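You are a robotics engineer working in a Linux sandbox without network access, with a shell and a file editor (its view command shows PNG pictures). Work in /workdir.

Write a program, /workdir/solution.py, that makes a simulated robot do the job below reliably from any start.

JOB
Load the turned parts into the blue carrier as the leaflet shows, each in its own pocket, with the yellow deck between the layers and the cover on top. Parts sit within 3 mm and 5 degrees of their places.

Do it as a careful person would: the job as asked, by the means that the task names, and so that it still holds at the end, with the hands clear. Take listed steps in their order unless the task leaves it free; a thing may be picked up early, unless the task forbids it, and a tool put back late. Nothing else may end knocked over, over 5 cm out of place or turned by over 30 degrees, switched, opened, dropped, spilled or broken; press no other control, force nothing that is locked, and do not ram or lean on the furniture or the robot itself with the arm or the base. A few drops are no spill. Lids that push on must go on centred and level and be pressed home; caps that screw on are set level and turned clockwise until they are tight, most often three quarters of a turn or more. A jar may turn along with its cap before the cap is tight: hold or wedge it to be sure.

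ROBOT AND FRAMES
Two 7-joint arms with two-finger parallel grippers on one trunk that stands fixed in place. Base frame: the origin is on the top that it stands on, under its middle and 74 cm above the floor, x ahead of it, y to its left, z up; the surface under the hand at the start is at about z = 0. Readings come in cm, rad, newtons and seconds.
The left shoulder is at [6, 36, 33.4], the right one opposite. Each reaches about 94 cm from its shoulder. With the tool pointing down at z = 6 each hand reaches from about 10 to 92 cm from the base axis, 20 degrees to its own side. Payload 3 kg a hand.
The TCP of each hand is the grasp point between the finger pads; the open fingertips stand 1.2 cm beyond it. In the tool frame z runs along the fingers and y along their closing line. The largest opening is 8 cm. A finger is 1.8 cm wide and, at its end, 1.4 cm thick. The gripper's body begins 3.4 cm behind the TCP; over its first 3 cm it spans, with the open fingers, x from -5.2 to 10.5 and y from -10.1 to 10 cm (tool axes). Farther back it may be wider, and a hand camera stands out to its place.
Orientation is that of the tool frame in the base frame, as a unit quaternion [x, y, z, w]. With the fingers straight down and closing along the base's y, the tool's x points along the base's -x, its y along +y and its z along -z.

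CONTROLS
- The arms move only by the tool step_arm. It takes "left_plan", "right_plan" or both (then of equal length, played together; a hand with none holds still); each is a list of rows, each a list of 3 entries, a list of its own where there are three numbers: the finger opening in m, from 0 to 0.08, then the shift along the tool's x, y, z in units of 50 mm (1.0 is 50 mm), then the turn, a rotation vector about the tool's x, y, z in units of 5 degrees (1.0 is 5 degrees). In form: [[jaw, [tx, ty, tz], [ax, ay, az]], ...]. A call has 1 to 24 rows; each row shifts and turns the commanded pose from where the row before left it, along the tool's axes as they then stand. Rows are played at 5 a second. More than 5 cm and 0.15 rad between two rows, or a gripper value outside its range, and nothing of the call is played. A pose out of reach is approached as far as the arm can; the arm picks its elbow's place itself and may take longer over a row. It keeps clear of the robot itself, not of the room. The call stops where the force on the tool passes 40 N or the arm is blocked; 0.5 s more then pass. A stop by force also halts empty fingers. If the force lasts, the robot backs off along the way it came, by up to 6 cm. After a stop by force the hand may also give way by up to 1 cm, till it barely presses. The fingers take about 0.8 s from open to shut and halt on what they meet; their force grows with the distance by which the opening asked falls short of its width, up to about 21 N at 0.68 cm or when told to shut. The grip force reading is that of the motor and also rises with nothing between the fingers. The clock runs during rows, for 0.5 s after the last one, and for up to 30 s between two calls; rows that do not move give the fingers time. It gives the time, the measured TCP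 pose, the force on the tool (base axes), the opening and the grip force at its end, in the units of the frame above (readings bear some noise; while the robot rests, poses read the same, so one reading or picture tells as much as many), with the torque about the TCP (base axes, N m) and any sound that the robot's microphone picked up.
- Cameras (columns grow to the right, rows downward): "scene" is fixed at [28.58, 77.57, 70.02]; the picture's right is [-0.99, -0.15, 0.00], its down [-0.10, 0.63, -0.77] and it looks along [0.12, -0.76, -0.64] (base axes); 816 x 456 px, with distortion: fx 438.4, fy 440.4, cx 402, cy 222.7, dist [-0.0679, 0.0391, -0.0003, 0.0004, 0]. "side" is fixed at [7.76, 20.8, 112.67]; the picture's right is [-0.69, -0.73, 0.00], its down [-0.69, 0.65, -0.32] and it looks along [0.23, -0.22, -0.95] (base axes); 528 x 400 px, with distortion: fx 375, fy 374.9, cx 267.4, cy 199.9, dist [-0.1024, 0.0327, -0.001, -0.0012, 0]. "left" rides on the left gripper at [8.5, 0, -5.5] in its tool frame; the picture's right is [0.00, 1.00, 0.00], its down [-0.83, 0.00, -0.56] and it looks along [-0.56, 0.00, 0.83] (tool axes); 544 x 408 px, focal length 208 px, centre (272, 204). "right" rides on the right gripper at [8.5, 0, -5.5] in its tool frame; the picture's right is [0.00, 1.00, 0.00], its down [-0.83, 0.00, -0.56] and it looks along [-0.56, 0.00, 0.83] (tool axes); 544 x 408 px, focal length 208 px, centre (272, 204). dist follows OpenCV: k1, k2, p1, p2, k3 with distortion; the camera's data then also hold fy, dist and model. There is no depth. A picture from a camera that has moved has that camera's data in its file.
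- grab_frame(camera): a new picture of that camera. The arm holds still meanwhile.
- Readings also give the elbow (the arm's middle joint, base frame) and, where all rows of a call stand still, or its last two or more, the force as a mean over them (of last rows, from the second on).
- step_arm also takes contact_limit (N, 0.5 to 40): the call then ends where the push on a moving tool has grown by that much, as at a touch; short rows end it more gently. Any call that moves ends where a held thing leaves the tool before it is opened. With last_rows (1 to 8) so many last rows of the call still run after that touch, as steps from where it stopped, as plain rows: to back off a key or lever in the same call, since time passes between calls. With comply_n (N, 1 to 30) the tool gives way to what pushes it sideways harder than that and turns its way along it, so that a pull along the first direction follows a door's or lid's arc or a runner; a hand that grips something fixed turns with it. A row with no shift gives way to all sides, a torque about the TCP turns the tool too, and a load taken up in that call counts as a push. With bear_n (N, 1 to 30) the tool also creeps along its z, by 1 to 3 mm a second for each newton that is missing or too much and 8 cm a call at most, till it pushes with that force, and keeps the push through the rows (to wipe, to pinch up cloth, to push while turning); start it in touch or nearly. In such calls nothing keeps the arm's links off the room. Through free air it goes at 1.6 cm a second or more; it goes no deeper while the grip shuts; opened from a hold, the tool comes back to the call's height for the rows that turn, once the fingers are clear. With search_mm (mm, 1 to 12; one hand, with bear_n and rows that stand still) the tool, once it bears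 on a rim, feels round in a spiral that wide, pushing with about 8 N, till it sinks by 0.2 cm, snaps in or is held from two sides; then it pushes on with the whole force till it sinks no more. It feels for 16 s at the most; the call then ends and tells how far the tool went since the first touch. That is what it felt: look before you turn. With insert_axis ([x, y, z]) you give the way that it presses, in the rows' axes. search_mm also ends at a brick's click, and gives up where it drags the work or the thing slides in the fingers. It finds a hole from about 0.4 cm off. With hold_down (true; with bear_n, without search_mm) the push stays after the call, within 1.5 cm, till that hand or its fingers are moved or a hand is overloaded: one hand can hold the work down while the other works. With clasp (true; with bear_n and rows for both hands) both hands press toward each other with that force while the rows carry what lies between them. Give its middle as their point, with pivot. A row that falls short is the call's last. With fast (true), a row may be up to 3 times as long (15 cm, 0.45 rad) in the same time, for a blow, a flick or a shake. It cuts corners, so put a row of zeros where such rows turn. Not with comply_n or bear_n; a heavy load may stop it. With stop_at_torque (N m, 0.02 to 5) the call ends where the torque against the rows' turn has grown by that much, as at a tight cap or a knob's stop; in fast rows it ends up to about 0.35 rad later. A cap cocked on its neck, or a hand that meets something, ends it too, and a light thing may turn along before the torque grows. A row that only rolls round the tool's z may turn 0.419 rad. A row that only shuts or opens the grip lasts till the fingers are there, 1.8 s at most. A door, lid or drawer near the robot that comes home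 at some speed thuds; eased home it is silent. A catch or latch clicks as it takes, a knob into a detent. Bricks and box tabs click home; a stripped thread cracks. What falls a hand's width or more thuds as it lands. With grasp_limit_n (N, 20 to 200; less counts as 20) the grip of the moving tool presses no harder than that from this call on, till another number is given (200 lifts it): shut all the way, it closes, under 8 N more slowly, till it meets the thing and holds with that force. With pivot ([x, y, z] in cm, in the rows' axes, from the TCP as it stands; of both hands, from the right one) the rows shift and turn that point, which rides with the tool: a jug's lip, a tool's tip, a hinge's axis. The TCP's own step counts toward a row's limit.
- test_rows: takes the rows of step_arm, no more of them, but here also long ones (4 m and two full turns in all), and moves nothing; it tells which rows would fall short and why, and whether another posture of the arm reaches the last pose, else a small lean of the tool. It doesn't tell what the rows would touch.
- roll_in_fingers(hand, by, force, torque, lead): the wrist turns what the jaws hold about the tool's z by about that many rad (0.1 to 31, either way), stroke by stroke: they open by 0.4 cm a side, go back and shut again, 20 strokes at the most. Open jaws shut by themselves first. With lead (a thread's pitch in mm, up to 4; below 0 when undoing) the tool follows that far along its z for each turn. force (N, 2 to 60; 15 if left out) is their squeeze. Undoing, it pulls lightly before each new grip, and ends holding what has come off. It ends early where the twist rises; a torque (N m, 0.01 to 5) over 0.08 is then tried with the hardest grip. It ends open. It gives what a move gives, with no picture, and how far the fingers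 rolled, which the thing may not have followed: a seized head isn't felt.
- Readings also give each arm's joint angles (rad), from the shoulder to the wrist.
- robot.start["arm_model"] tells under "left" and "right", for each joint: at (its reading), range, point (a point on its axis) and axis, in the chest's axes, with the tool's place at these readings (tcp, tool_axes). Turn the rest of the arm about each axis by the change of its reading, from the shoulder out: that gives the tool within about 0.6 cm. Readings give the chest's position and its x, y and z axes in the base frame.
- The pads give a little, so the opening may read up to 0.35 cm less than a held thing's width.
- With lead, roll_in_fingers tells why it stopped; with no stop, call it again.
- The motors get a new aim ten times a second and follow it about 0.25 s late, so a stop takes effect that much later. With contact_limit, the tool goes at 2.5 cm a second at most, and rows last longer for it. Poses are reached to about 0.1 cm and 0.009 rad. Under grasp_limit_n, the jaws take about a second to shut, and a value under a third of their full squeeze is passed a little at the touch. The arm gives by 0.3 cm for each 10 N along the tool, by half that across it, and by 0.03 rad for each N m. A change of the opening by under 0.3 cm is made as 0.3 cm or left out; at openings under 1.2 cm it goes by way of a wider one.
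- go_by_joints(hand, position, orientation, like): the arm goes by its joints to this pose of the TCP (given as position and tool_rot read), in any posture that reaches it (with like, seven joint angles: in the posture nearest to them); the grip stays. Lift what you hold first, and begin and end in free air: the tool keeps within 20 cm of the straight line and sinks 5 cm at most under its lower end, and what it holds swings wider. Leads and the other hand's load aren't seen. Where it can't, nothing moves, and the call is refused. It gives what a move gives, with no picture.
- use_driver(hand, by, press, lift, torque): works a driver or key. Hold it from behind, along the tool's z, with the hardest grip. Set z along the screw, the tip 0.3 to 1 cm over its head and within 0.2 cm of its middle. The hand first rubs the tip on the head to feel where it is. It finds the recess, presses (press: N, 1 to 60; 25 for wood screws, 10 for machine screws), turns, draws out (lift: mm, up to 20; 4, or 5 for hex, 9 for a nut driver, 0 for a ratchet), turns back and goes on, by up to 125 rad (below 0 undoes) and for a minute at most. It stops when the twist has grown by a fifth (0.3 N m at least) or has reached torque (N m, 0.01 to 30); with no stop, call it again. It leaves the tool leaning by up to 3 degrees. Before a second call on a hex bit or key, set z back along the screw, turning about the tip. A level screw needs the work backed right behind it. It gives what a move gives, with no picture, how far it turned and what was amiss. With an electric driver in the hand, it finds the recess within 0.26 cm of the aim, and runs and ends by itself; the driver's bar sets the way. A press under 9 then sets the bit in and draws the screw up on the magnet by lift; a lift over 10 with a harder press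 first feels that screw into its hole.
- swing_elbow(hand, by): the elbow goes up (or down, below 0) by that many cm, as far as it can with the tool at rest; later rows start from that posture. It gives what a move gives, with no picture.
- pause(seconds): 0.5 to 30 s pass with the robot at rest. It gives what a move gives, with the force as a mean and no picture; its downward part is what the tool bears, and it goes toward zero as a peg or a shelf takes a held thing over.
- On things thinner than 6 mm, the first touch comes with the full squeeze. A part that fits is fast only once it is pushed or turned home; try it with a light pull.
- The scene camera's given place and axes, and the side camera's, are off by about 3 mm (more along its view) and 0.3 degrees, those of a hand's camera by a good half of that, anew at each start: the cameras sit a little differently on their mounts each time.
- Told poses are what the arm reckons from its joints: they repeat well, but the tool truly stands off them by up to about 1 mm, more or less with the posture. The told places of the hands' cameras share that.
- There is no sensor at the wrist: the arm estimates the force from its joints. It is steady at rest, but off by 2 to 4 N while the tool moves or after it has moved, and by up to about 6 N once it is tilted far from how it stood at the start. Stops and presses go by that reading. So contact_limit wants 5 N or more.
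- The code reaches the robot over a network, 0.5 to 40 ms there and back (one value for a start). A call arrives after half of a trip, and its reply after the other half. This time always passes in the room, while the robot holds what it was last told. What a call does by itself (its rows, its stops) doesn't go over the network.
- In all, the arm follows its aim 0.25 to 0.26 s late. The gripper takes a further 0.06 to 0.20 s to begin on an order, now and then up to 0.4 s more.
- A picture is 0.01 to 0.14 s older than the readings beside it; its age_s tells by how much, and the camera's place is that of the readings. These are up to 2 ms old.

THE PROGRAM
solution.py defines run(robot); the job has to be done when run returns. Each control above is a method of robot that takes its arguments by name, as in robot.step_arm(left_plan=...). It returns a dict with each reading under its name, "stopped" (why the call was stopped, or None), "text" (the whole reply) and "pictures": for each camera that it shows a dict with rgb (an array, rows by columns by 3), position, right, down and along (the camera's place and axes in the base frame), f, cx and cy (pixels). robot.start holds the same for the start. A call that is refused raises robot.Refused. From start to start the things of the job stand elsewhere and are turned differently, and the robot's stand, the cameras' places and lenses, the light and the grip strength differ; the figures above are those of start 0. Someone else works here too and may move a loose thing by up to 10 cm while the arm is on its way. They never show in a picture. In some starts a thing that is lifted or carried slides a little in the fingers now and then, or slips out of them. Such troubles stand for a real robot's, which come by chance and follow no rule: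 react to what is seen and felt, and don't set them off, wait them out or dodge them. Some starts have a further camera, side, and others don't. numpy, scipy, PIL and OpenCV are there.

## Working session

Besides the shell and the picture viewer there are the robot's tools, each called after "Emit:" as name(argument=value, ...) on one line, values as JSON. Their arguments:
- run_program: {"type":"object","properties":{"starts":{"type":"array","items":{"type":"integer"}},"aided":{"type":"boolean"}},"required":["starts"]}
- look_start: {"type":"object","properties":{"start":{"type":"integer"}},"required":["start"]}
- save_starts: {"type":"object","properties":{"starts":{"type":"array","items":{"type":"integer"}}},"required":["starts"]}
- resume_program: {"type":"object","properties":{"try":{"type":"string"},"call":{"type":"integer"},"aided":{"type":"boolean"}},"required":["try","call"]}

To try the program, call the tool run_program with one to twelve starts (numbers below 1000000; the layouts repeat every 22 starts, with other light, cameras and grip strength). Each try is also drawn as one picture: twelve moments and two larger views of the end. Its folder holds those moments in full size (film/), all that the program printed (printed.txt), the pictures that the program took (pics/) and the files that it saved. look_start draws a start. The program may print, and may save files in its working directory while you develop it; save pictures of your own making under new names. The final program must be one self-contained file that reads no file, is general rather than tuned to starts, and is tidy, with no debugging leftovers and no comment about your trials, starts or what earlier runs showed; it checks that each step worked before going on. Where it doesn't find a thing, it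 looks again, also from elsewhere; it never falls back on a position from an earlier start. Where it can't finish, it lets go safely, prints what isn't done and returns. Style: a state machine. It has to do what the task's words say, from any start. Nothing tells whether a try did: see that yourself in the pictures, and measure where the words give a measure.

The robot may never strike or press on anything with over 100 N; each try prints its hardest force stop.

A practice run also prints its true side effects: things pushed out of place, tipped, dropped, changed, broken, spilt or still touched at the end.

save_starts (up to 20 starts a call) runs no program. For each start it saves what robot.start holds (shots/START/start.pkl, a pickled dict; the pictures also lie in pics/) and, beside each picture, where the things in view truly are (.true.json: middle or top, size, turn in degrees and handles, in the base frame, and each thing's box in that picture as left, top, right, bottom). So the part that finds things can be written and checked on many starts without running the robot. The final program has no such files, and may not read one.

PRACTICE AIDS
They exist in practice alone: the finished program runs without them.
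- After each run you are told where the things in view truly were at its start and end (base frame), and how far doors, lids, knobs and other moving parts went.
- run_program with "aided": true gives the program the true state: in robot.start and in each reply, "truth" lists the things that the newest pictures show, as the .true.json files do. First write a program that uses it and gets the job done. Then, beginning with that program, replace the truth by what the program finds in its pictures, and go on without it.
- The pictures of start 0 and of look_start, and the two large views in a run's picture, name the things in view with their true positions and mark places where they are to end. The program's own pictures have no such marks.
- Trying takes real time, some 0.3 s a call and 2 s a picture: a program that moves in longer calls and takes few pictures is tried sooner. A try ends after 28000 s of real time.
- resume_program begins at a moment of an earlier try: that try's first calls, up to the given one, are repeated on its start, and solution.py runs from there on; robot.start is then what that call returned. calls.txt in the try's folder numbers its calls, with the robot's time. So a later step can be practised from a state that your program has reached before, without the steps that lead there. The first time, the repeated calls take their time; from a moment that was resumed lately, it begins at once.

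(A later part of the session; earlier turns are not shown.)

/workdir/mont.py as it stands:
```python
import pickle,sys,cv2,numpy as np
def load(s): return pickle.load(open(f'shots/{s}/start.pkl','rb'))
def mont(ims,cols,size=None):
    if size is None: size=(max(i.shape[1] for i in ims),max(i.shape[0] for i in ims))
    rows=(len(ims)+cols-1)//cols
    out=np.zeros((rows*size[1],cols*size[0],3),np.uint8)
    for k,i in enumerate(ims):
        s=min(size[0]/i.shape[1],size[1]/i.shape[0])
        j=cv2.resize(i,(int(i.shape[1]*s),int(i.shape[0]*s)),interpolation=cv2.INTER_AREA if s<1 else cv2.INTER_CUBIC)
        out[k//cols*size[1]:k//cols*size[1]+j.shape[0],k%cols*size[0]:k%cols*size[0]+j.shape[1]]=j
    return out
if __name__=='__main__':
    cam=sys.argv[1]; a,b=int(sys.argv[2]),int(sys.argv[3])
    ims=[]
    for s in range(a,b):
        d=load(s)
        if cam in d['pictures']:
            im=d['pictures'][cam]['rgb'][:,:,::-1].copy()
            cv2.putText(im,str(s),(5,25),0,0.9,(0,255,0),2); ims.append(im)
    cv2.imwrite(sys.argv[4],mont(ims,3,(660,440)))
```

View /workdir/tmp/m1.png

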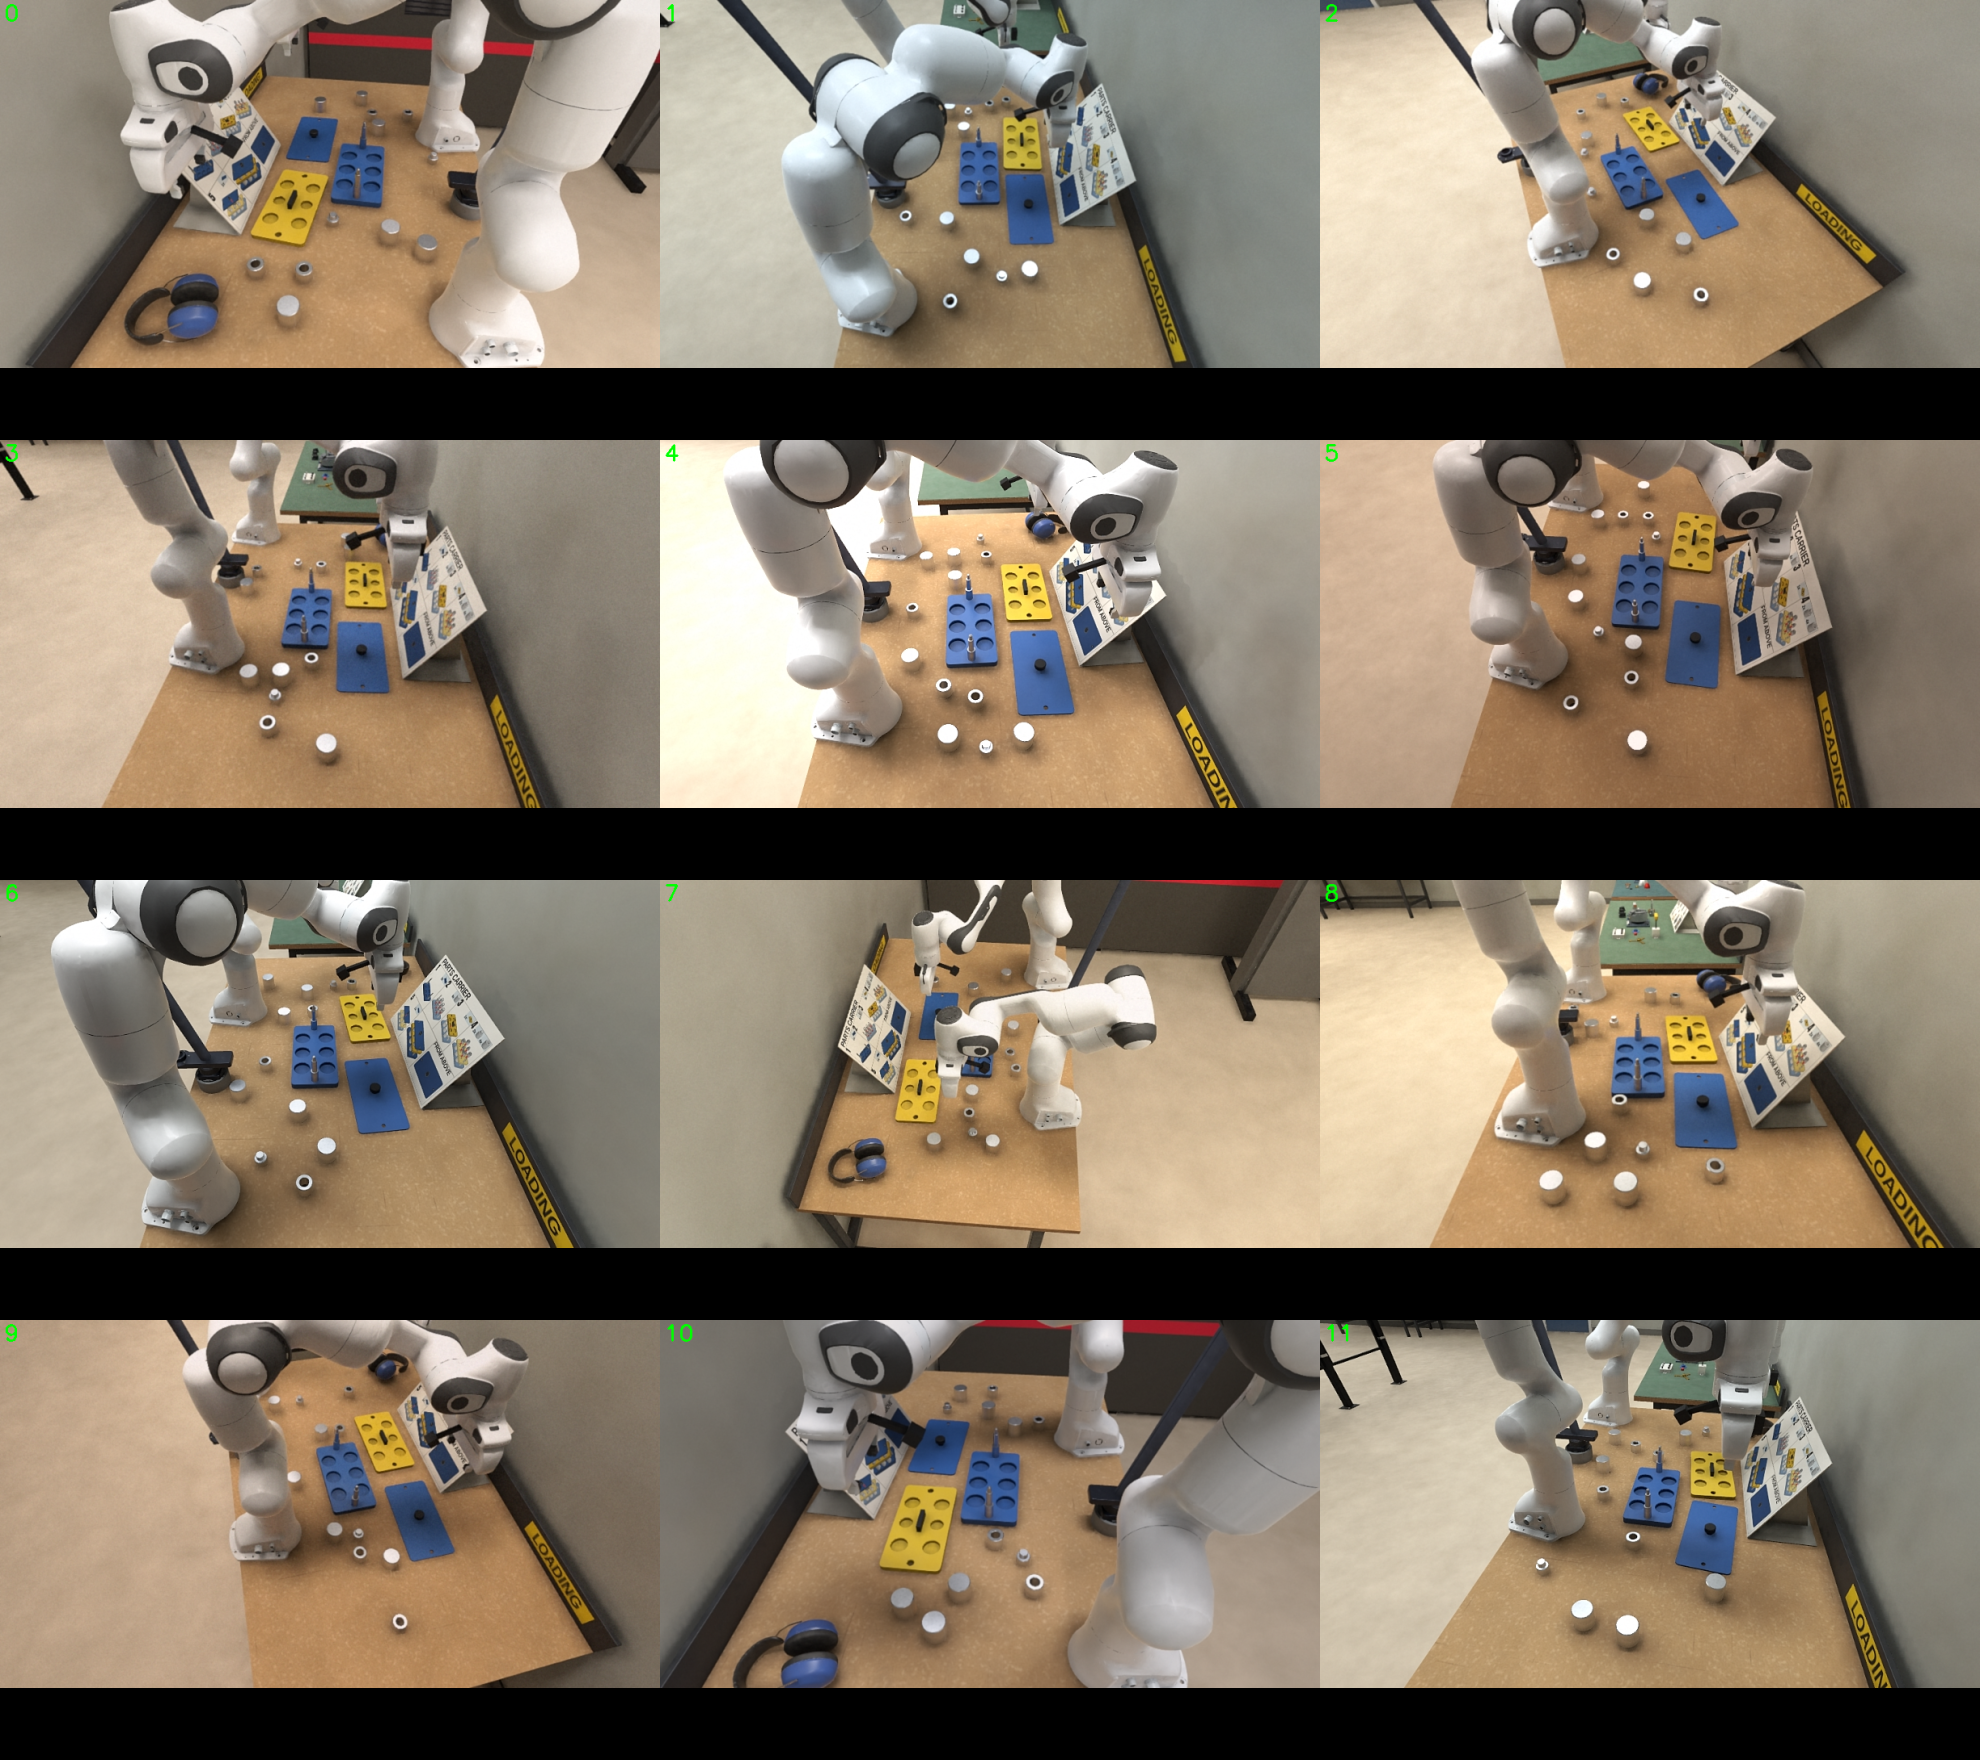

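```bash
cd /workdir; cat > truth.py <<'E'
import json,glob
def things(s):
    out={}
    for f in glob.glob(f'/workdir/shots/{s}/pics/*.true.json'):
        for t in json.load(open(f))['things']:
            out[(t['name'],tuple(t['centre']))]=t
    return list(out.values())
E
python3 - <<'E'
from truth import things
import numpy as np,cv2
names=set()
img=np.full((1000,1600,3),255,np.uint8)
def P(x,y): return (int(800-y*10),int(900-x*10))
for s in range(40):
    T=things(s)
    for t in T: names.add((t['name'],tuple(t['size'])))
    o=[]
    for t in sorted(T,key=lambda t:t['name']):
        n=t['name']
        if n in('large turned spacer','bored bush','stepped spigot'):
            cv2.circle(img,P(*t['centre'][:2]),int(t['size'][0]*5),{'l':(0,0,255),'b':(0,160,0),'s':(255,0,0)}[n[0]],1)
        else:
            o.append(f"{n.split()[-1]} {t['centre'][:2]} {t['yaw']}")
            a=np.radians(t['yaw']);R=np.array([[np.cos(a),-np.sin(a)],[np.sin(a),np.cos(a)]])
            pts=[P(*(np.array(t['centre'][:2])+R@np.array([i*t['size'][0]/2,j*t['size'][1]/2]))) for i,j in((1,1),(1,-1),(-1,-1),(-1,1))]
            cv2.polylines(img,[np.array(pts)],True,(0,180,220) if 'deck' in n else (120,120,120),1)
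    print(s,len(T),o)
for y in(36,-36): cv2.circle(img,P(6,y),80,(0,0,0),2)
for x in range(0,90,10): cv2.putText(img,str(x),P(x,78),0,0.5,(0,0,0))
for y in range(-70,80,10): cv2.putText(img,str(y),P(-5,y),0,0.5,(0,0,0))
cv2.imwrite('tmp/lay.png',img)
print(names)
E
```

```text
0 16 ['cover [49.4, -29.1] -90.0', 'defenders [66.0, 44.0] -70.0', 'leaflet [69.5, -1.5] -90.0', 'deck [49.1, 6.4] -95.0']
1 16 ['cover [48.5, -4.9] -90.0', 'defenders [66.0, 64.0] -70.0', 'leaflet [68.8, 8.2] -92.0', 'deck [48.8, 25.1] -93.0']
2 16 ['cover [49.5, -40.6] -91.0', 'defenders [66.0, 34.0] -70.0', 'leaflet [69.9, -17.0] -89.0', 'deck [50.4, 3.3] -88.0']
3 16 ['cover [48.7, -35.0] -89.0', 'defenders [66.0, 34.0] -70.0', 'leaflet [69.9, -23.1] -90.0', 'deck [50.8, 0.1] -90.0']
4 16 ['cover [50.3, -25.5] -92.0', 'defenders [66.0, 44.0] -70.0', 'leaflet [70.9, -4.4] -89.0', 'deck [50.5, 6.3] -91.0']
5 16 ['cover [49.3, -27.0] -94.0', 'defenders [66.0, 44.0] -70.0', 'leaflet [69.7, -15.8] -88.0', 'deck [49.1, 13.9] -96.0']
6 16 ['base [31.5, 10.0] -90.0', 'cover [49.5, -6.1] -86.0', 'leaflet [70.8, 8.3] -88.0', 'deck [50.2, 30.5] -85.0']
7 16 ['base [31.5, 10.0] -90.0', 'cover [48.6, -7.7] -88.0', 'leaflet [69.9, 13.2] -88.0', 'deck [50.3, 31.8] -89.0']
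8 16 ['cover [43.3, -32.3] -94.0', 'defenders [61.0, 39.0] -70.0', 'leaflet [63.8, -19.2] -89.0', 'deck [43.5, 0.4] -90.0']
9 16 ['cover [50.6, -40.7] -91.0', 'defenders [66.0, 34.0] -70.0', 'leaflet [70.9, -12.3] -89.0', 'deck [49.9, -6.5] -89.0']
10 16 ['cover [49.5, -28.9] -93.0', 'defenders [66.0, 44.0] -70.0', 'leaflet [69.8, -16.8] -93.0', 'deck [48.5, 5.8] -90.0']
11 16 ['base [31.5, -20.0] -90.0', 'cover [49.7, -34.2] 84.0', 'leaflet [69.8, -13.3] -90.0', 'deck [49.5, -3.5] -86.0']
12 16 ['base [31.5, 10.0] -90.0', 'cover [49.8, -7.9] -93.0', 'leaflet [70.0, 15.2] -87.0', 'deck [50.3, 26.9] -90.0']
13 16 ['base [31.5, 10.0] -90.0', 'cover [50.4, -6.8] -97.0', 'leaflet [71.5, 12.5] -89.0', 'deck [50.4, 27.6] -87.0']
14 16 ['base [31.5, 10.0] -90.0', 'cover [48.3, -5.4] -89.0', 'leaflet [70.3, 2.8] -89.0', 'deck [48.9, 25.6] -95.0']
15 16 ['cover [50.2, -24.7] -91.0', 'defenders [66.0, 44.0] -70.0', 'leaflet [70.7, -13.2] -89.0', 'deck [50.1, 5.7] -93.0']
16 16 ['cover [49.5, -27.5] -90.0', 'defenders [66.0, 44.0] -70.0', 'leaflet [69.4, -7.2] -88.0', 'deck [50.1, 8.6] -91.0']
17 16 ['cover [49.4, -36.3] -86.0', 'defenders [66.0, 34.0] -70.0', 'leaflet [69.0, -19.2] -91.0', 'deck [48.8, -3.1] -90.0']
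18 16 ['base [31.5, 20.0] -90.0', 'cover [48.2, 4.4] -91.0', 'leaflet [69.8, 20.4] -93.0', 'deck [49.7, 43.2] -90.0']
19 16 ['cover [49.4, -29.1] -93.0', 'defenders [66.0, 44.0] -70.0', 'leaflet [70.4, -6.9] -94.0', 'deck [49.8, 6.1] -94.0']
20 16 ['cover [48.9, -27.9] -94.0', 'defenders [66.0, 44.0] -70.0', 'leaflet [70.8, -15.4] -90.0', 'deck [48.8, 3.0] -94.0']
21 16 ['base [31.5, 20.0] -90.0', 'cover [50.3, 1.5] -98.0', 'leaflet [71.0, 15.9] -90.0', 'deck [50.0, 37.8] -94.0']
22 16 ['base [31.5, -10.0] -90.0', 'cover [49.4, -29.1] -90.0', 'defenders [66.0, 44.0] -70.0', 'leaflet [69.5, -1.5] -90.0', 'deck [49.1, 6.4] -95.0']
23 16 ['base [31.5, 10.0] -90.0', 'cover [48.5, -4.9] -90.0', 'leaflet [68.8, 8.2] -92.0', 'deck [48.8, 25.1] -93.0']
24 16 ['cover [49.5, -40.6] -91.0', 'defenders [66.0, 34.0] -70.0', 'leaflet [69.9, -17.0] -89.0', 'deck [50.4, 3.4] -88.0']
25 16 ['cover [48.7, -35.0] -89.0', 'defenders [66.0, 34.0] -70.0', 'leaflet [69.9, -23.1] -90.0', 'deck [50.8, 0.1] -90.0']
26 16 ['cover [50.3, -25.5] -92.0', 'defenders [66.0, 44.0] -70.0', 'leaflet [70.9, -4.4] -89.0', 'deck [50.5, 6.3] -91.0']
27 16 ['cover [49.3, -27.0] -94.0', 'defenders [66.0, 44.0] -70.0', 'leaflet [69.7, -15.8] -88.0', 'deck [49.1, 13.9] -96.0']
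28 16 ['cover [49.5, -6.1] -86.0', 'defenders [66.0, 64.0] -70.0', 'leaflet [70.8, 8.3] -88.0', 'deck [50.2, 30.5] -85.0']
29 16 ['cover [48.6, -7.7] -88.0', 'defenders [66.0, 64.0] -70.0', 'leaflet [69.9, 13.2] -88.0', 'deck [50.3, 31.8] -89.0']
30 16 ['cover [43.3, -32.3] -94.0', 'defenders [61.0, 39.0] -70.0', 'leaflet [63.8, -19.2] -89.0', 'deck [43.5, 0.4] -90.0']
31 16 ['cover [50.6, -40.7] -91.0', 'defenders [66.0, 34.0] -70.0', 'leaflet [70.9, -12.3] -89.0', 'deck [49.9, -6.5] -89.0']
32 16 ['cover [49.6, -28.9] -92.0', 'defenders [66.0, 44.0] -70.0', 'leaflet [69.8, -16.8] -93.0', 'deck [48.5, 5.8] -90.0']
33 16 ['cover [49.7, -34.2] 84.0', 'defenders [66.0, 34.0] -70.0', 'leaflet [69.8, -13.3] -90.0', 'deck [49.5, -3.5] -86.0']
34 16 ['base [31.5, 10.0] -90.0', 'cover [49.8, -7.9] -93.0', 'leaflet [70.0, 15.2] -87.0', 'deck [50.3, 26.9] -90.0']
35 16 ['base [31.5, 10.0] -90.0', 'cover [50.4, -6.8] -97.0', 'leaflet [71.5, 12.5] -89.0', 'deck [50.4, 27.6] -87.0']
36 16 ['cover [48.3, -5.4] -89.0', 'defenders [66.0, 64.0] -70.0', 'leaflet [70.3, 2.9] -89.0', 'deck [48.9, 25.6] -95.0']
37 16 ['cover [50.2, -24.7] -91.0', 'defenders [66.0, 44.0] -70.0', 'leaflet [70.7, -13.2] -89.0', 'deck [50.1, 5.7] -93.0']
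38 16 ['cover [49.5, -27.5] -90.0', 'defenders [66.0, 44.0] -70.0', 'leaflet [69.4, -7.2] -88.0', 'deck [50.1, 8.6] -91.0']
39 16 ['base [31.5, -20.0] -90.0', 'cover [49.4, -36.3] -86.0', 'defenders [66.0, 34.0] -70.0', 'deck [48.8, -3.1] -90.0']
{('stepped spigot', (3.2, 3.2, 3.6)), ('blue carrier cover', (28.0, 14.5, 3.0)), ('leaflet', (42.0, 19.3, 26.5)), ('bored bush', (4.0, 4.0, 3.6)), ('yellow middle deck', (28.0, 14.5, 3.6)), ('ear defenders', (12.6, 19.1, 8.2)), ('large turned spacer', (4.8, 4.8, 5.0)), ('blue carrier base', (28.0, 14.5, 12.2))}
```

View /workdir/tmp/lay.png

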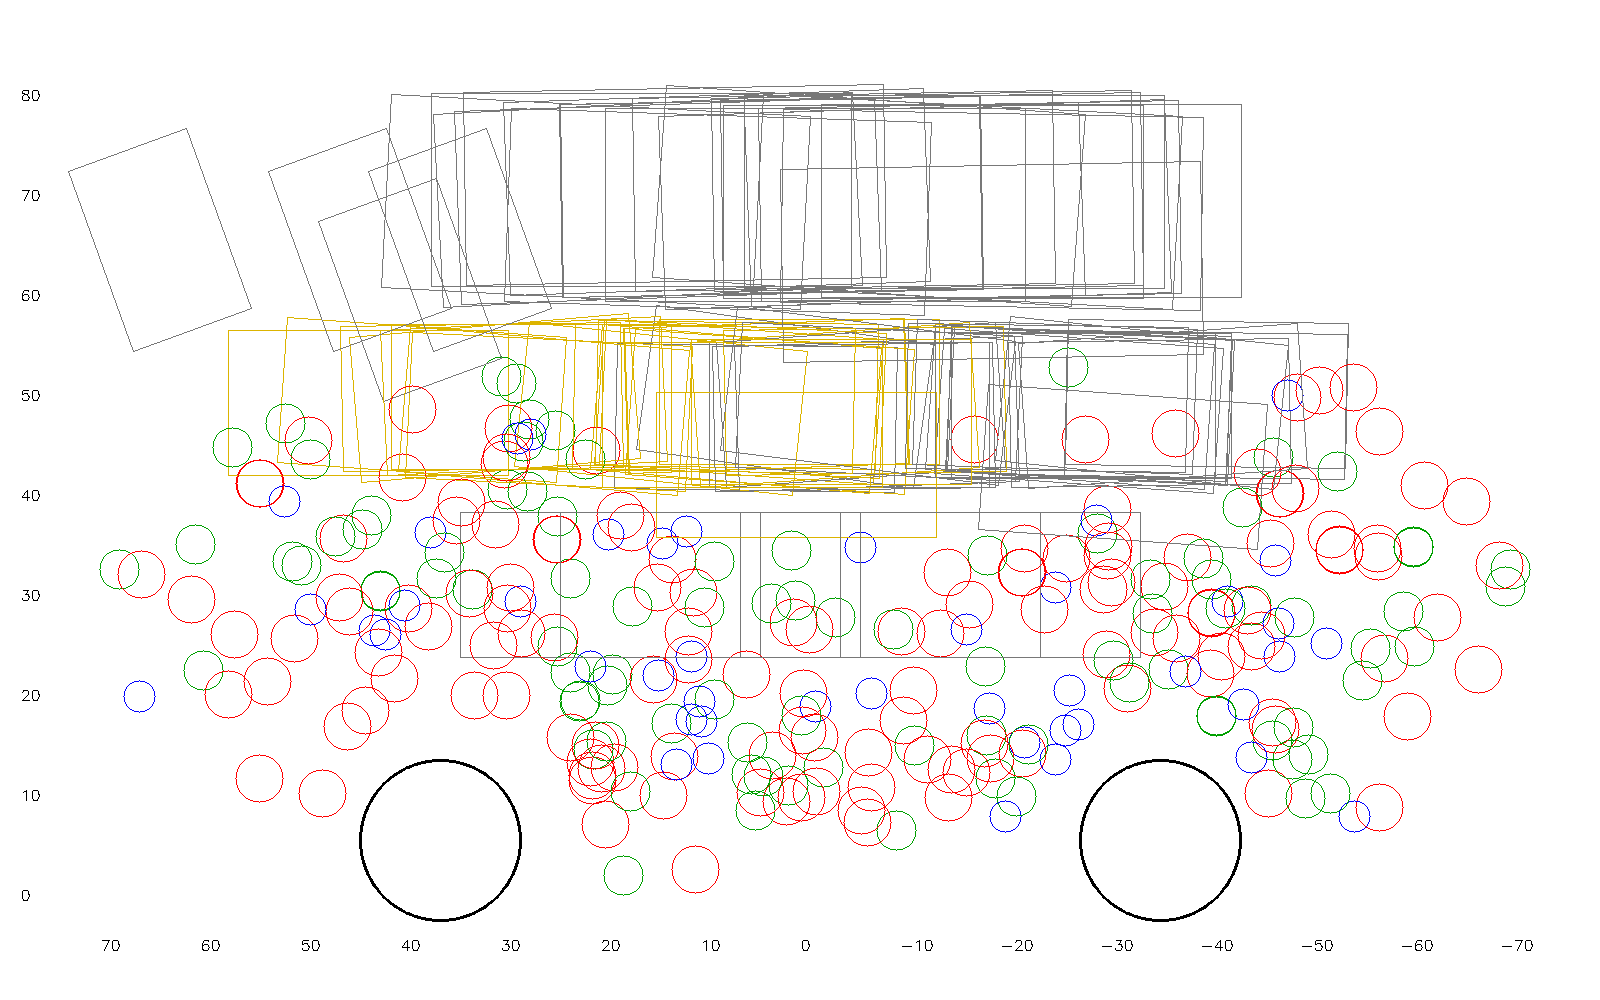

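```bash
cd /workdir; cat > dev.py <<'E'
import numpy as np, pickle, time, os, json
from scipy.spatial.transform import Rotation as Rot
def down(yaw=0,pitch=0,roll=0):
    """yaw deg about base z; pitch deg about tool y; roll about tool x"""
    return (Rot.from_euler('z',yaw,degrees=True)*Rot.from_quat([0,1,0,0])*Rot.from_euler('y',pitch,degrees=True)*Rot.from_euler('x',roll,degrees=True)).as_matrix()
class D:
    def __init__(s,robot):
        s.r=robot; s.last=robot.start; s.jaw={h:min(0.08,robot.start[h+'_width']/100) for h in('left','right')}; s.n=0
    def pose(s,h): return np.array(s.last[h+'_position']),Rot.from_quat(s.last[h+'_tool_rot']).as_matrix()
    def rows(s,h,p,R,step=4.5,p0=None,R0=None):
        if p0 is None: p0,R0=s.pose(h)
        p=np.array(p,float)
        rv=Rot.from_matrix(R0.T@R).as_rotvec()
        n=int(max(1,np.ceil(np.linalg.norm(p-p0)/step),np.ceil(np.linalg.norm(rv)/0.14)))
        rows=[]
        for i in range(n):
            Ri=R0@Rot.from_rotvec(rv*i/n).as_matrix()
            rows.append([s.jaw[h],list(Ri.T@(p-p0)/n/5),list(np.degrees(rv)/n/5)])
        return rows
    def move(s,h,p,R,step=4.5,**kw):
        rows=s.rows(h,p,R,step)
        for i in range(0,len(rows),24):
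            s.last=s.r.step_arm(**{h+'_plan':rows[i:i+24]},**kw)
            if s.last['stopped']: break
        q,Q=s.pose(h)
        print('move',h,np.round(p,2),'err',np.round(q-p,2),np.round(np.degrees(Rot.from_matrix(R.T@Q).as_rotvec()),2),s.last['stopped'],s.last[h+'_joint angles'],s.last[h+'_contact_force'],s.last['clock'])
        return s.last
    def grip(s,h,w,**kw):
        s.jaw[h]=w
        s.last=s.r.step_arm(**{h+'_plan':[[w,[0,0,0],[0,0,0]]]},**kw)
        print('grip',h,w,s.last[h+'_width'],s.last[h+'_gripper_force'],s.last['stopped'])
        return s.last
    def pic(s,c,name=None):
        r=s.r.grab_frame(camera=c); s.n+=1
        pickle.dump(r,open(f'f{s.n:03d}_{name or c}.pkl','wb'))
        return r
E
cat dev.py > solution.py; cat >> solution.py <<'E'
def run(robot):
    print(os.getcwd(), os.listdir('.'), os.path.exists('/workdir/dev.py'), dir(robot))
    d=D(robot)
    print(json.dumps(robot.start.get('truth')))
    r=d.move('right',[40,-23,35],down())
    print(r['text']); print(r.keys(), r['pictures'].keys())
    d.move('left',[40,45,35],down())
    r=d.move('right',[48,-1.5,30],down(0,-25))
    r=d.pic('right'); print(r['text']); print(r.keys())
    d.move('right',[57,-11,26],down(0,-25)); d.pic('right')
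    d.move('right',[57,8,26],down(0,-25)); d.pic('right')
    d.move('right',[53,8,17],down(0,-20)); d.pic('right')
    d.move('right',[53,-11,17],down(0,-20)); d.pic('right')
    d.move('right',[50,-11,25],down(0,0))
    d.move('right',[38,-10,25],down(0,30)); d.pic('right')
    d.move('right',[33,-10,17],down(0,0)); d.pic('right')
    d.move('right',[50,6,20],down(0,0))
    d.move('right',[50,6,9],down(0,0)); d.pic('right')
    d.move('right',[50,-29,9],down(0,0)); d.pic('right')
    d.move('right',[40,-29,25],down(0,0))
    r=robot.test_rows(right_plan=[[0.08,[6,-3.6,4.4],[0,0,0]]]); print(r)
    r=robot.test_rows(right_plan=[[0.08,[0,0,1],[0,0,0]]]); print(r)
    d.pic('scene'); d.pic('side')
E
```

```text
(no output)
```

Emit:
run_program(starts=[0], aided=true)

```text
start 0: the program ran to its end; ended at 26 s after 27 calls; force stops 0; side effects: none; picture: runs/003_start0/film.png
truly, at the start (base frame, cm): yellow middle deck middle [49.1, 6.4, 1.8], turned -95.0 degrees; blue carrier cover middle [49.4, -29.1, 1.5], turned -90.0 degrees; large turned spacer middle [42.3, 39.8, 2.5], turned -90.0 degrees; bored bush middle [41.1, 29.3, 1.8], turned -33.0 degrees; large turned spacer middle [13.3, 18.6, 2.5], turned -15.0 degrees; stepped spigot middle [36.9, 11.4, 1.8], turned 93.0 degrees; large turned spacer middle [22.1, 14.7, 2.5], turned -145.0 degrees; bored bush middle [16.0, -47.2, 1.8], turned 37.0 degrees; large turned spacer middle [50.3, -49.7, 2.5], turned -170.0 degrees; bored bush middle [52.4, 29.9, 1.8], turned -154.0 degrees; large turned spacer middle [26.8, -35.4, 2.5], turned 152.0 degrees; stepped spigot middle [8.4, -20.5, 1.8], turned 153.0 degrees; large turned spacer middle [34.4, -57.8, 2.5], turned -87.0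 degrees; bored bush middle [29.5, -45.1, 1.8], turned -15.0 degrees; ear defenders middle [66.0, 44.0, 4.1], turned -70.0 degrees; leaflet middle [69.5, -1.5, 13.3], turned -90.0 degrees
truly, at the end (base frame, cm): yellow middle deck middle [49.1, 6.4, 1.8], turned -95.0 degrees; blue carrier cover middle [49.4, -29.1, 1.5], turned -90.0 degrees; large turned spacer middle [42.3, 39.8, 2.5], turned -90.0 degrees; bored bush middle [41.1, 29.3, 1.8], turned -33.0 degrees; large turned spacer middle [13.3, 18.6, 2.5], turned -15.0 degrees; stepped spigot middle [36.9, 11.4, 1.8], turned 93.0 degrees; large turned spacer middle [22.1, 14.7, 2.5], turned -145.0 degrees; bored bush middle [16.0, -47.2, 1.8], turned 37.0 degrees; large turned spacer middle [50.3, -49.7, 2.5], turned -170.0 degrees; bored bush middle [52.4, 29.9, 1.8], turned -154.0 degrees; large turned spacer middle [26.8, -35.4, 2.5], turned 152.0 degrees; stepped spigot middle [8.4, -20.5, 1.8], turned 153.0 degrees; large turned spacer middle [34.4, -57.8, 2.5], turned -87.0 degrees; bored bush middle [29.5, -45.1, 1.8], turned -15.0 degrees; blue carrier base middle [31.5, -10.0, 6.1], turned -90.0 degrees; ear defenders middle [66.0, 44.0, 4.1], turned -70.0 degrees
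 12.2]}, {'name': 'ear defenders', 'centre': [66.0, 44.0, 4.1], 'size': [12.6, 19.1, 8.2], 'yaw': -70.0, 'tilt': 0, 'foot_top_z': [0.0, 8.2], 'handles': [[74.5, 47.0, 1.7]]}], 'pictures': {}}
{'stopped': None, 'text': 'every row is in reach', 'every row is in reach': '', 'truth': [{'name': 'yellow middle deck', 'centre': [49.1, 6.4, 1.8], 'size': [28.0, 14.5, 3.6], 'yaw': -95.0, 'tilt': 0, 'foot_top_z': [0.0, 3.6]}, {'name': 'blue carrier cover', 'centre': [49.4, -29.1, 1.5], 'size': [28.0, 14.5, 3.0], 'yaw': -90.0, 'tilt': 0, 'foot_top_z': [0.0, 3.0]}, {'name': 'large turned spacer', 'centre': [42.3, 39.8, 2.5], 'size': [4.8, 4.8, 5.0], 'yaw': -90.0, 'tilt': 0, 'foot_top_z': [0.0, 5.0]}, {'name': 'bored bush', 'centre': [41.1, 29.3, 1.8], 'size': [4.0, 4.0, 3.6], 'yaw': -33.0, 'tilt': 0, 'foot_top_z': [0.0, 3.6]}, {'name': 'large turned spacer', 'centre': [13.3, 18.6, 2.5], 'size': [4.8, 4.8, 5.0], 'yaw': -15.0, 'tilt': 0, 'foot_top_z': [0.0, 5.0]}, {'name': 'stepped spigot', 'centre': [36.9, 11.4, 1.8], 'size': [3.2, 3.2, 3.6], 'yaw': 93.0, 'tilt': 0, 'foot_top_z': [0.0, 3.6]}, {'name': 'large turned spacer', 'centre': [22.1, 14.7, 2.5], 'size': [4.8, 4.8, 5.0], 'yaw': -145.0, 'tilt': 0, 'foot_top_z': [0.0, 5.0]}, {'name': 'bored bush', 'centre': [16.0, -47.2, 1.8], 'size': [4.0, 4.0, 3.6], 'yaw': 37.0, 'tilt': 0, 'foot_top_z': [0.0, 3.6]}, {'name': 'large turned spacer', 'centre': [50.3, -49.7, 2.5], 'size': [4.8, 4.8, 5.0], 'yaw': -170.0, 'tilt': 0, 'foot_top_z': [0.0, 5.0]}, {'name': 'bored bush', 'centre': [52.4, 29.9, 1.8], 'size': [4.0, 4.0, 3.6], 'yaw': -154.0, 'tilt': 0, 'foot_top_z': [0.0, 3.6]}, {'name': 'large turned spacer', 'centre': [26.8, -35.4, 2.5], 'size': [4.8, 4.8, 5.0], 'yaw': 152.0, 'tilt': 0, 'foot_top_z': [0.0, 5.0]}, {'name': 'stepped spigot',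 'centre': [8.4, -20.5, 1.8], 'size': [3.2, 3.2, 3.6], 'yaw': 153.0, 'tilt': 0, 'foot_top_z': [0.0, 3.6]}, {'name': 'large turned spacer', 'centre': [34.4, -57.8, 2.5], 'size': [4.8, 4.8, 5.0], 'yaw': -87.0, 'tilt': 0, 'foot_top_z': [0.0, 5.0]}, {'name': 'bored bush', 'centre': [29.5, -45.1, 1.8], 'size': [4.0, 4.0, 3.6], 'yaw': -15.0, 'tilt': 0, 'foot_top_z': [0.0, 3.6]}, {'name': 'blue carrier base', 'centre': [31.5, -10.0, 6.1], 'size': [28.0, 14.5, 12.2], 'yaw': -90.0, 'tilt': 0, 'foot_top_z': [0.0, 12.2]}, {'name': 'ear defenders', 'centre': [66.0, 44.0, 4.1], 'size': [12.6, 19.1, 8.2], 'yaw': -70.0, 'tilt': 0, 'foot_top_z': [0.0, 8.2], 'handles': [[74.5, 47.0, 1.7]]}], 'pictures': {}}
```

```bash
cd /workdir/runs/003_start0; ls . pics film; cut -c1-700 printed.txt; cat calls.txt | cut -c1-200
```

```text
.:
calls.txt
f001_right.pkl
f002_right.pkl
f003_right.pkl
f004_right.pkl
f005_right.pkl
f006_right.pkl
f007_right.pkl
f008_right.pkl
f009_right.pkl
f010_scene.pkl
f011_side.pkl
film
film.png
pics
printed.txt
solution.py

film:
00_0s.png
01_6s.png
02_6s.png
03_13s.png
04_13s.png
05_19s.png
06_19s.png
07_26s.png
08_26s.png
09_26s.png
10_26s.png
11_26s.png

pics:
000_left.json
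000_left.png
000_right.json
000_right.png
000_scene.json
000_scene.png
000_side.json
000_side.png
005_right.json
005_right.png
007_right.json
007_right.png
009_right.json
009_right.png
011_right.json
011_right.png
014_right.json
014_right.png
017_right.json
017_right.png
019_right.json
019_right.png
023_right.json
023_right.png
025_right.json
025_right.png
030_scene.json
030_scene.png
031_side.json
031_side.png
/workdir/runs/003_start0 ['.link', 'solution.py', 'printed.txt', 'pics'] True ['Refused', '__class__', '__delattr__', '__dict__', '__dir__', '__doc__', '__eq__', '__firstlineno__', '__format__', '__ge__', '__getattr__', '__getattribute__', '__getstate__', '__gt__', '__hash__', '__init__', '__init_subclass__', '__le__', '__lt__', '__module__', '__ne__', '__new__', '__reduce__', '__reduce_ex__', '__repr__', '__setattr__', '__sizeof__', '__static_attributes__', '__str__', '__subclasshook__', '__weakref__', '_answer', '_n', 'start']
[{"name": "yellow middle deck", "centre": [49.1, 6.4, 1.8], "size": [28.0, 14.5, 3.6], "yaw": -95.0, "tilt": 0, "foot_top_z": [0.0, 3.6]}, {"name": "blue carrier cover", "centre": [49.4, -29.1, 1.5], "size": [28.0, 14.5, 3.0], "yaw": -90.0, "tilt": 0, "foot_top_z": [0.0, 3.0]}, {"name": "large turned spacer", "centre": [42.3, 39.8, 2.5], "size": [4.8, 4.8, 5.0], "yaw": -90.0, "tilt": 0, "foot_top_z": [0.0, 5.0]}, {"name": "bored bush", "centre": [41.1, 29.3, 1.8], "size": [4.0, 4.0, 3.6], "yaw": -33.0, "tilt": 0, "foot_top_z": [0.0, 3.6]}, {"name": "large turned spacer", "centre": [13.3, 18.6, 2.5], "size": [4.8, 4.8, 5.0], "yaw": -15.0, "tilt": 0, "foot_top_z": [0.0, 5.0]}, {"name": "steppe
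move right [ 40 -23  35] err [ 0.07 -0.02 -0.02] [0.11 0.   0.  ] None [0.213, -0.593, 0.136, 2.59, 0.08, 1.141, 0.293] [-0.5, 0.4, 1.9] 2.1
clock: 2.1
left_position: [60.34, 32.13, 30.95]
left_tool_rot: [0.0, 1.0, 0.0, 0.001]
left_contact_force: [-0.1, 1.2, 0.5]
left_moment: [-0.13, -0.1, -0.04]
left_width: 8.01
left_gripper_force: 0.1
left_joint angles: [0.061, 0.014, 0.01, 2.112, 0.0, 1.014, 0.072]
left_elbow: [14.71, 35.4, 64.92]
right_position: [40.07, -23.02, 34.98]
right_tool_rot: [0.0, 1.0, -0.001, 0.0]
right_contact_force: [-0.5, 0.4, 1.9]
right_moment: [0.02, 0.04, -0.05]
right_width: 8.01
right_gripper_force: 0.1
right_joint angles: [0.213, -0.593, 0.136, 2.59, 0.08, 1.141, 0.293]
right_elbow: [-4.89, -37.2, 64.21]
right joints allow a turn about the tool's z of: [2.443, -5.061]
chest position: [0.0, -0.02, 33.4]
chest axes: [[1.0, 0.0, 0.0], [0.0, 1.0, 0.0], [0.0, 0.0, 1.0]]
dict_keys(['stopped', 'text', 'clock', 'left_position', 'left_tool_rot', 'left_contact_force', 'left_moment', 'left_width', 'left_gripper_force', 'left_joint angles', 'left_elbow', 'right_position', 'right_tool_rot', 'right_contact_force', 'right_moment', 'right_width', 'right_gripper_force', 'right_joint angles', 'right_elbow', "right joints allow a turn about the tool's z of", 'chest position', 'chest axes', 'truth', 'pictures']) dict_keys([])
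move left [40 45 35] err [-0.02 -0.1   0.03] [ 0.   -0.23  0.  ] None [-0.089, -0.646, -0.15, 2.625, -0.096, 1.155, -0.171] [2.6, 0.8, 2.6] 4.0
move right [48.  -1.5 30. ] err [-0.03 -0.03  0.02] [-0.11 -0.29  0.02] None [0.091, -0.122, 0.63, 2.379, -0.412, 0.564, 1.047] [-1.1, 0.0, 3.2] 6.5
taken
dict_keys(['stopped', 'text', 'taken', 'truth', 'pictures'])
move right [ 57 -11  26] err [-0.05  0.09 -0.02] [-0.05  0.4  -0.22] None [-0.035, 0.033, 0.492, 2.356, -0.515, 0.414, 0.892] [-0.6, 1.1, -0.2] 8.6
move right [57  8 26] err [ 0.04 -0.03  0.  ] [ 0.25 -0.07  0.06] None [0.269, 0.375, 0.527, 1.895, -0.761, 0.726, 1.272] [-1.1, -1.1, 0.8] 10.2
move right [53  8 17] err [ 0.   -0.03  0.02] [-0.23 -0.28  0.04] None [0.314, 0.463, 0.483, 1.995, -0.826, 0.614, 1.388] [0.3, 1.5, 1.9] 11.4
move right [ 53 -11  17] err [-0.08  0.03  0.  ] [0.15 0.08 0.21] None [-0.007, 0.166, 0.457, 2.435, -0.756, 0.323, 1.131] [-1.2, 2.5, 0.5] 13.1
move right [ 50 -11  25] err [ 0.04  0.03 -0.03] [ 0.11  0.11 -0.11] None [-0.103, -0.017, 0.62, 2.314, 0.012, 0.845, 0.504] [-2.7, 1.8, 0.7] 14.5
move right [ 38 -10  25] err [-0.01 -0.02  0.  ] [-0.13 -0.34 -0.39] None [-0.058, -0.047, 0.616, 2.306, 0.3, 1.337, 0.407] [0.2, 1.0, 2.3] 15.8
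move right [ 33 -10  17] err [ 0.02 -0.01  0.05] [0.11 0.34 0.46] None [-0.021, -0.3, 0.859, 2.777, 0.408, 0.609, 0.48] [-0.8, 0.5, 3.8] 17.2
move right [50  6 20] err [-0.07 -0.01 -0.07] [ 0.    0.11 -0.11] None [0.021, 0.464, 0.798, 1.963, -0.424, 0.89, 1.038] [-1.3, -0.2, 2.7] 19.1
move right [50  6  9] err [0.   0.09 0.07] [ 0.   -0.11 -0.23] None [0.129, 0.665, 0.654, 1.962, -0.611, 0.716, 1.152] [-1.2, -0.5, 1.8] 20.2
move right [ 50 -29   9] err [0.05 0.03 0.01] [ 0.   -0.11 -0.23] None [-0.634, 0.284, 0.712, 2.555, -0.478, 0.408, 0.497] [-0.3, 1.2, 2.4] 23.2
move right [ 40 -29  25] err [ 0.04 -0.03 -0.04] [0.11 0.   0.34] None [-0.45, -0.637, 0.689, 2.786, 0.489, 0.934, -0.166] [-2.0, 2.1, 2.2] 25.5
{'stopped': None, 'text': "right hand would fall short: row 1 (row 1: the arm would meet the robot's body; short by 30.3 cm and 0.0 rad; no clear posture reaches the last pose from here)", 'right hand would fall short': "row 1 (row 1: the arm would meet the robot's body; short by 30.3 cm and 0.0 rad; no clear posture reaches the last pose from here)", 'truth': [{'name': 'yellow middle deck', 'centre': [49.1, 6.4, 1.8], 'size': [28.0, 14.5, 3.6], 'yaw': -95.0, 'tilt': 0, 'foot_top_z': [0.0, 3.6]}, {'name': 'blue carrier cover', 'centre': [49.4, -29.1, 1.5], 'size': [28.0, 14.5, 3.0], 'yaw': -90.0, 'tilt': 0, 'foot_top_z': [0.0, 3.0]}, {'name': 'large turned spacer', 'centre': [42.3, 39.8, 2.5
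{'stopped': None, 'text': 'every row is in reach', 'every row is in reach': '', 'truth': [{'name': 'yellow middle deck', 'centre': [49.1, 6.4, 1.8], 'size': [28.0, 14.5, 3.6], 'yaw': -95.0, 'tilt': 0, 'foot_top_z': [0.0, 3.6]}, {'name': 'blue carrier cover', 'centre': [49.4, -29.1, 1.5], 'size': [28.0, 14.5, 3.0], 'yaw': -90.0, 'tilt': 0, 'foot_top_z': [0.0, 3.0]}, {'name': 'large turned spacer', 'centre': [42.3, 39.8, 2.5], 'size': [4.8, 4.8, 5.0], 'yaw': -90.0, 'tilt': 0, 'foot_top_z': [0.0, 5.0]}, {'name': 'bored bush', 'centre': [41.1, 29.3, 1.8], 'size': [4.0, 4.0, 3.6], 'yaw': -33.0, 'tilt': 0, 'foot_top_z': [0.0, 3.6]}, {'name': 'large turned spacer', 'centre': [13.3, 18.6, 2.5], 'siz
1 2.1 s step_arm
2 4.0 s step_arm
3 6.5 s step_arm
4 6.5 s grab_frame
5 8.6 s step_arm
6 8.6 s grab_frame
7 10.2 s step_arm
8 10.2 s grab_frame
9 11.4 s step_arm
10 11.4 s grab_frame
11 13.1 s step_arm
12 13.1 s grab_frame
13 14.5 s step_arm
14 15.8 s step_arm
15 15.8 s grab_frame
16 17.2 s step_arm
17 17.2 s grab_frame
18 19.1 s step_arm
19 20.2 s step_arm
20 20.3 s grab_frame
21 23.2 s step_arm
22 23.2 s grab_frame
23 25.5 s step_arm
24 25.6 s test_rows
25 25.6 s test_rows
26 25.6 s grab_frame
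27 25.7 s grab_frame
```

```bash
cd /workdir; cat > show.py <<'E'
import sys,cv2,numpy as np
from mont import mont
# usage: show.py out cols scale [rot] files...
out,cols,sc=sys.argv[1],int(sys.argv[2]),float(sys.argv[3])
fs=sys.argv[4:]; rot=False
if fs[0]=='rot': rot=True; fs=fs[1:]
ims=[]
for f in fs:
    im=cv2.imread(f)
    if rot: im=im[::-1,::-1].copy()
    im=cv2.resize(im,None,fx=sc,fy=sc,interpolation=cv2.INTER_CUBIC if sc>=1 else cv2.INTER_AREA)
    cv2.putText(im,f.split('/')[-1][:-4],(4,16),0,0.55,(0,255,0),2); ims.append(im)
cv2.imwrite(out,mont(ims,cols))
E
P=runs/003_start0/pics; python3 show.py tmp/a.png 2 1.8 rot $P/007_right.png $P/009_right.png $P/011_right.png $P/014_right.png;  python3 show.py tmp/b.png 2 1.8 $P/017_right.png $P/019_right.png $P/023_right.png $P/025_right.png
```

```text
(no output)
```

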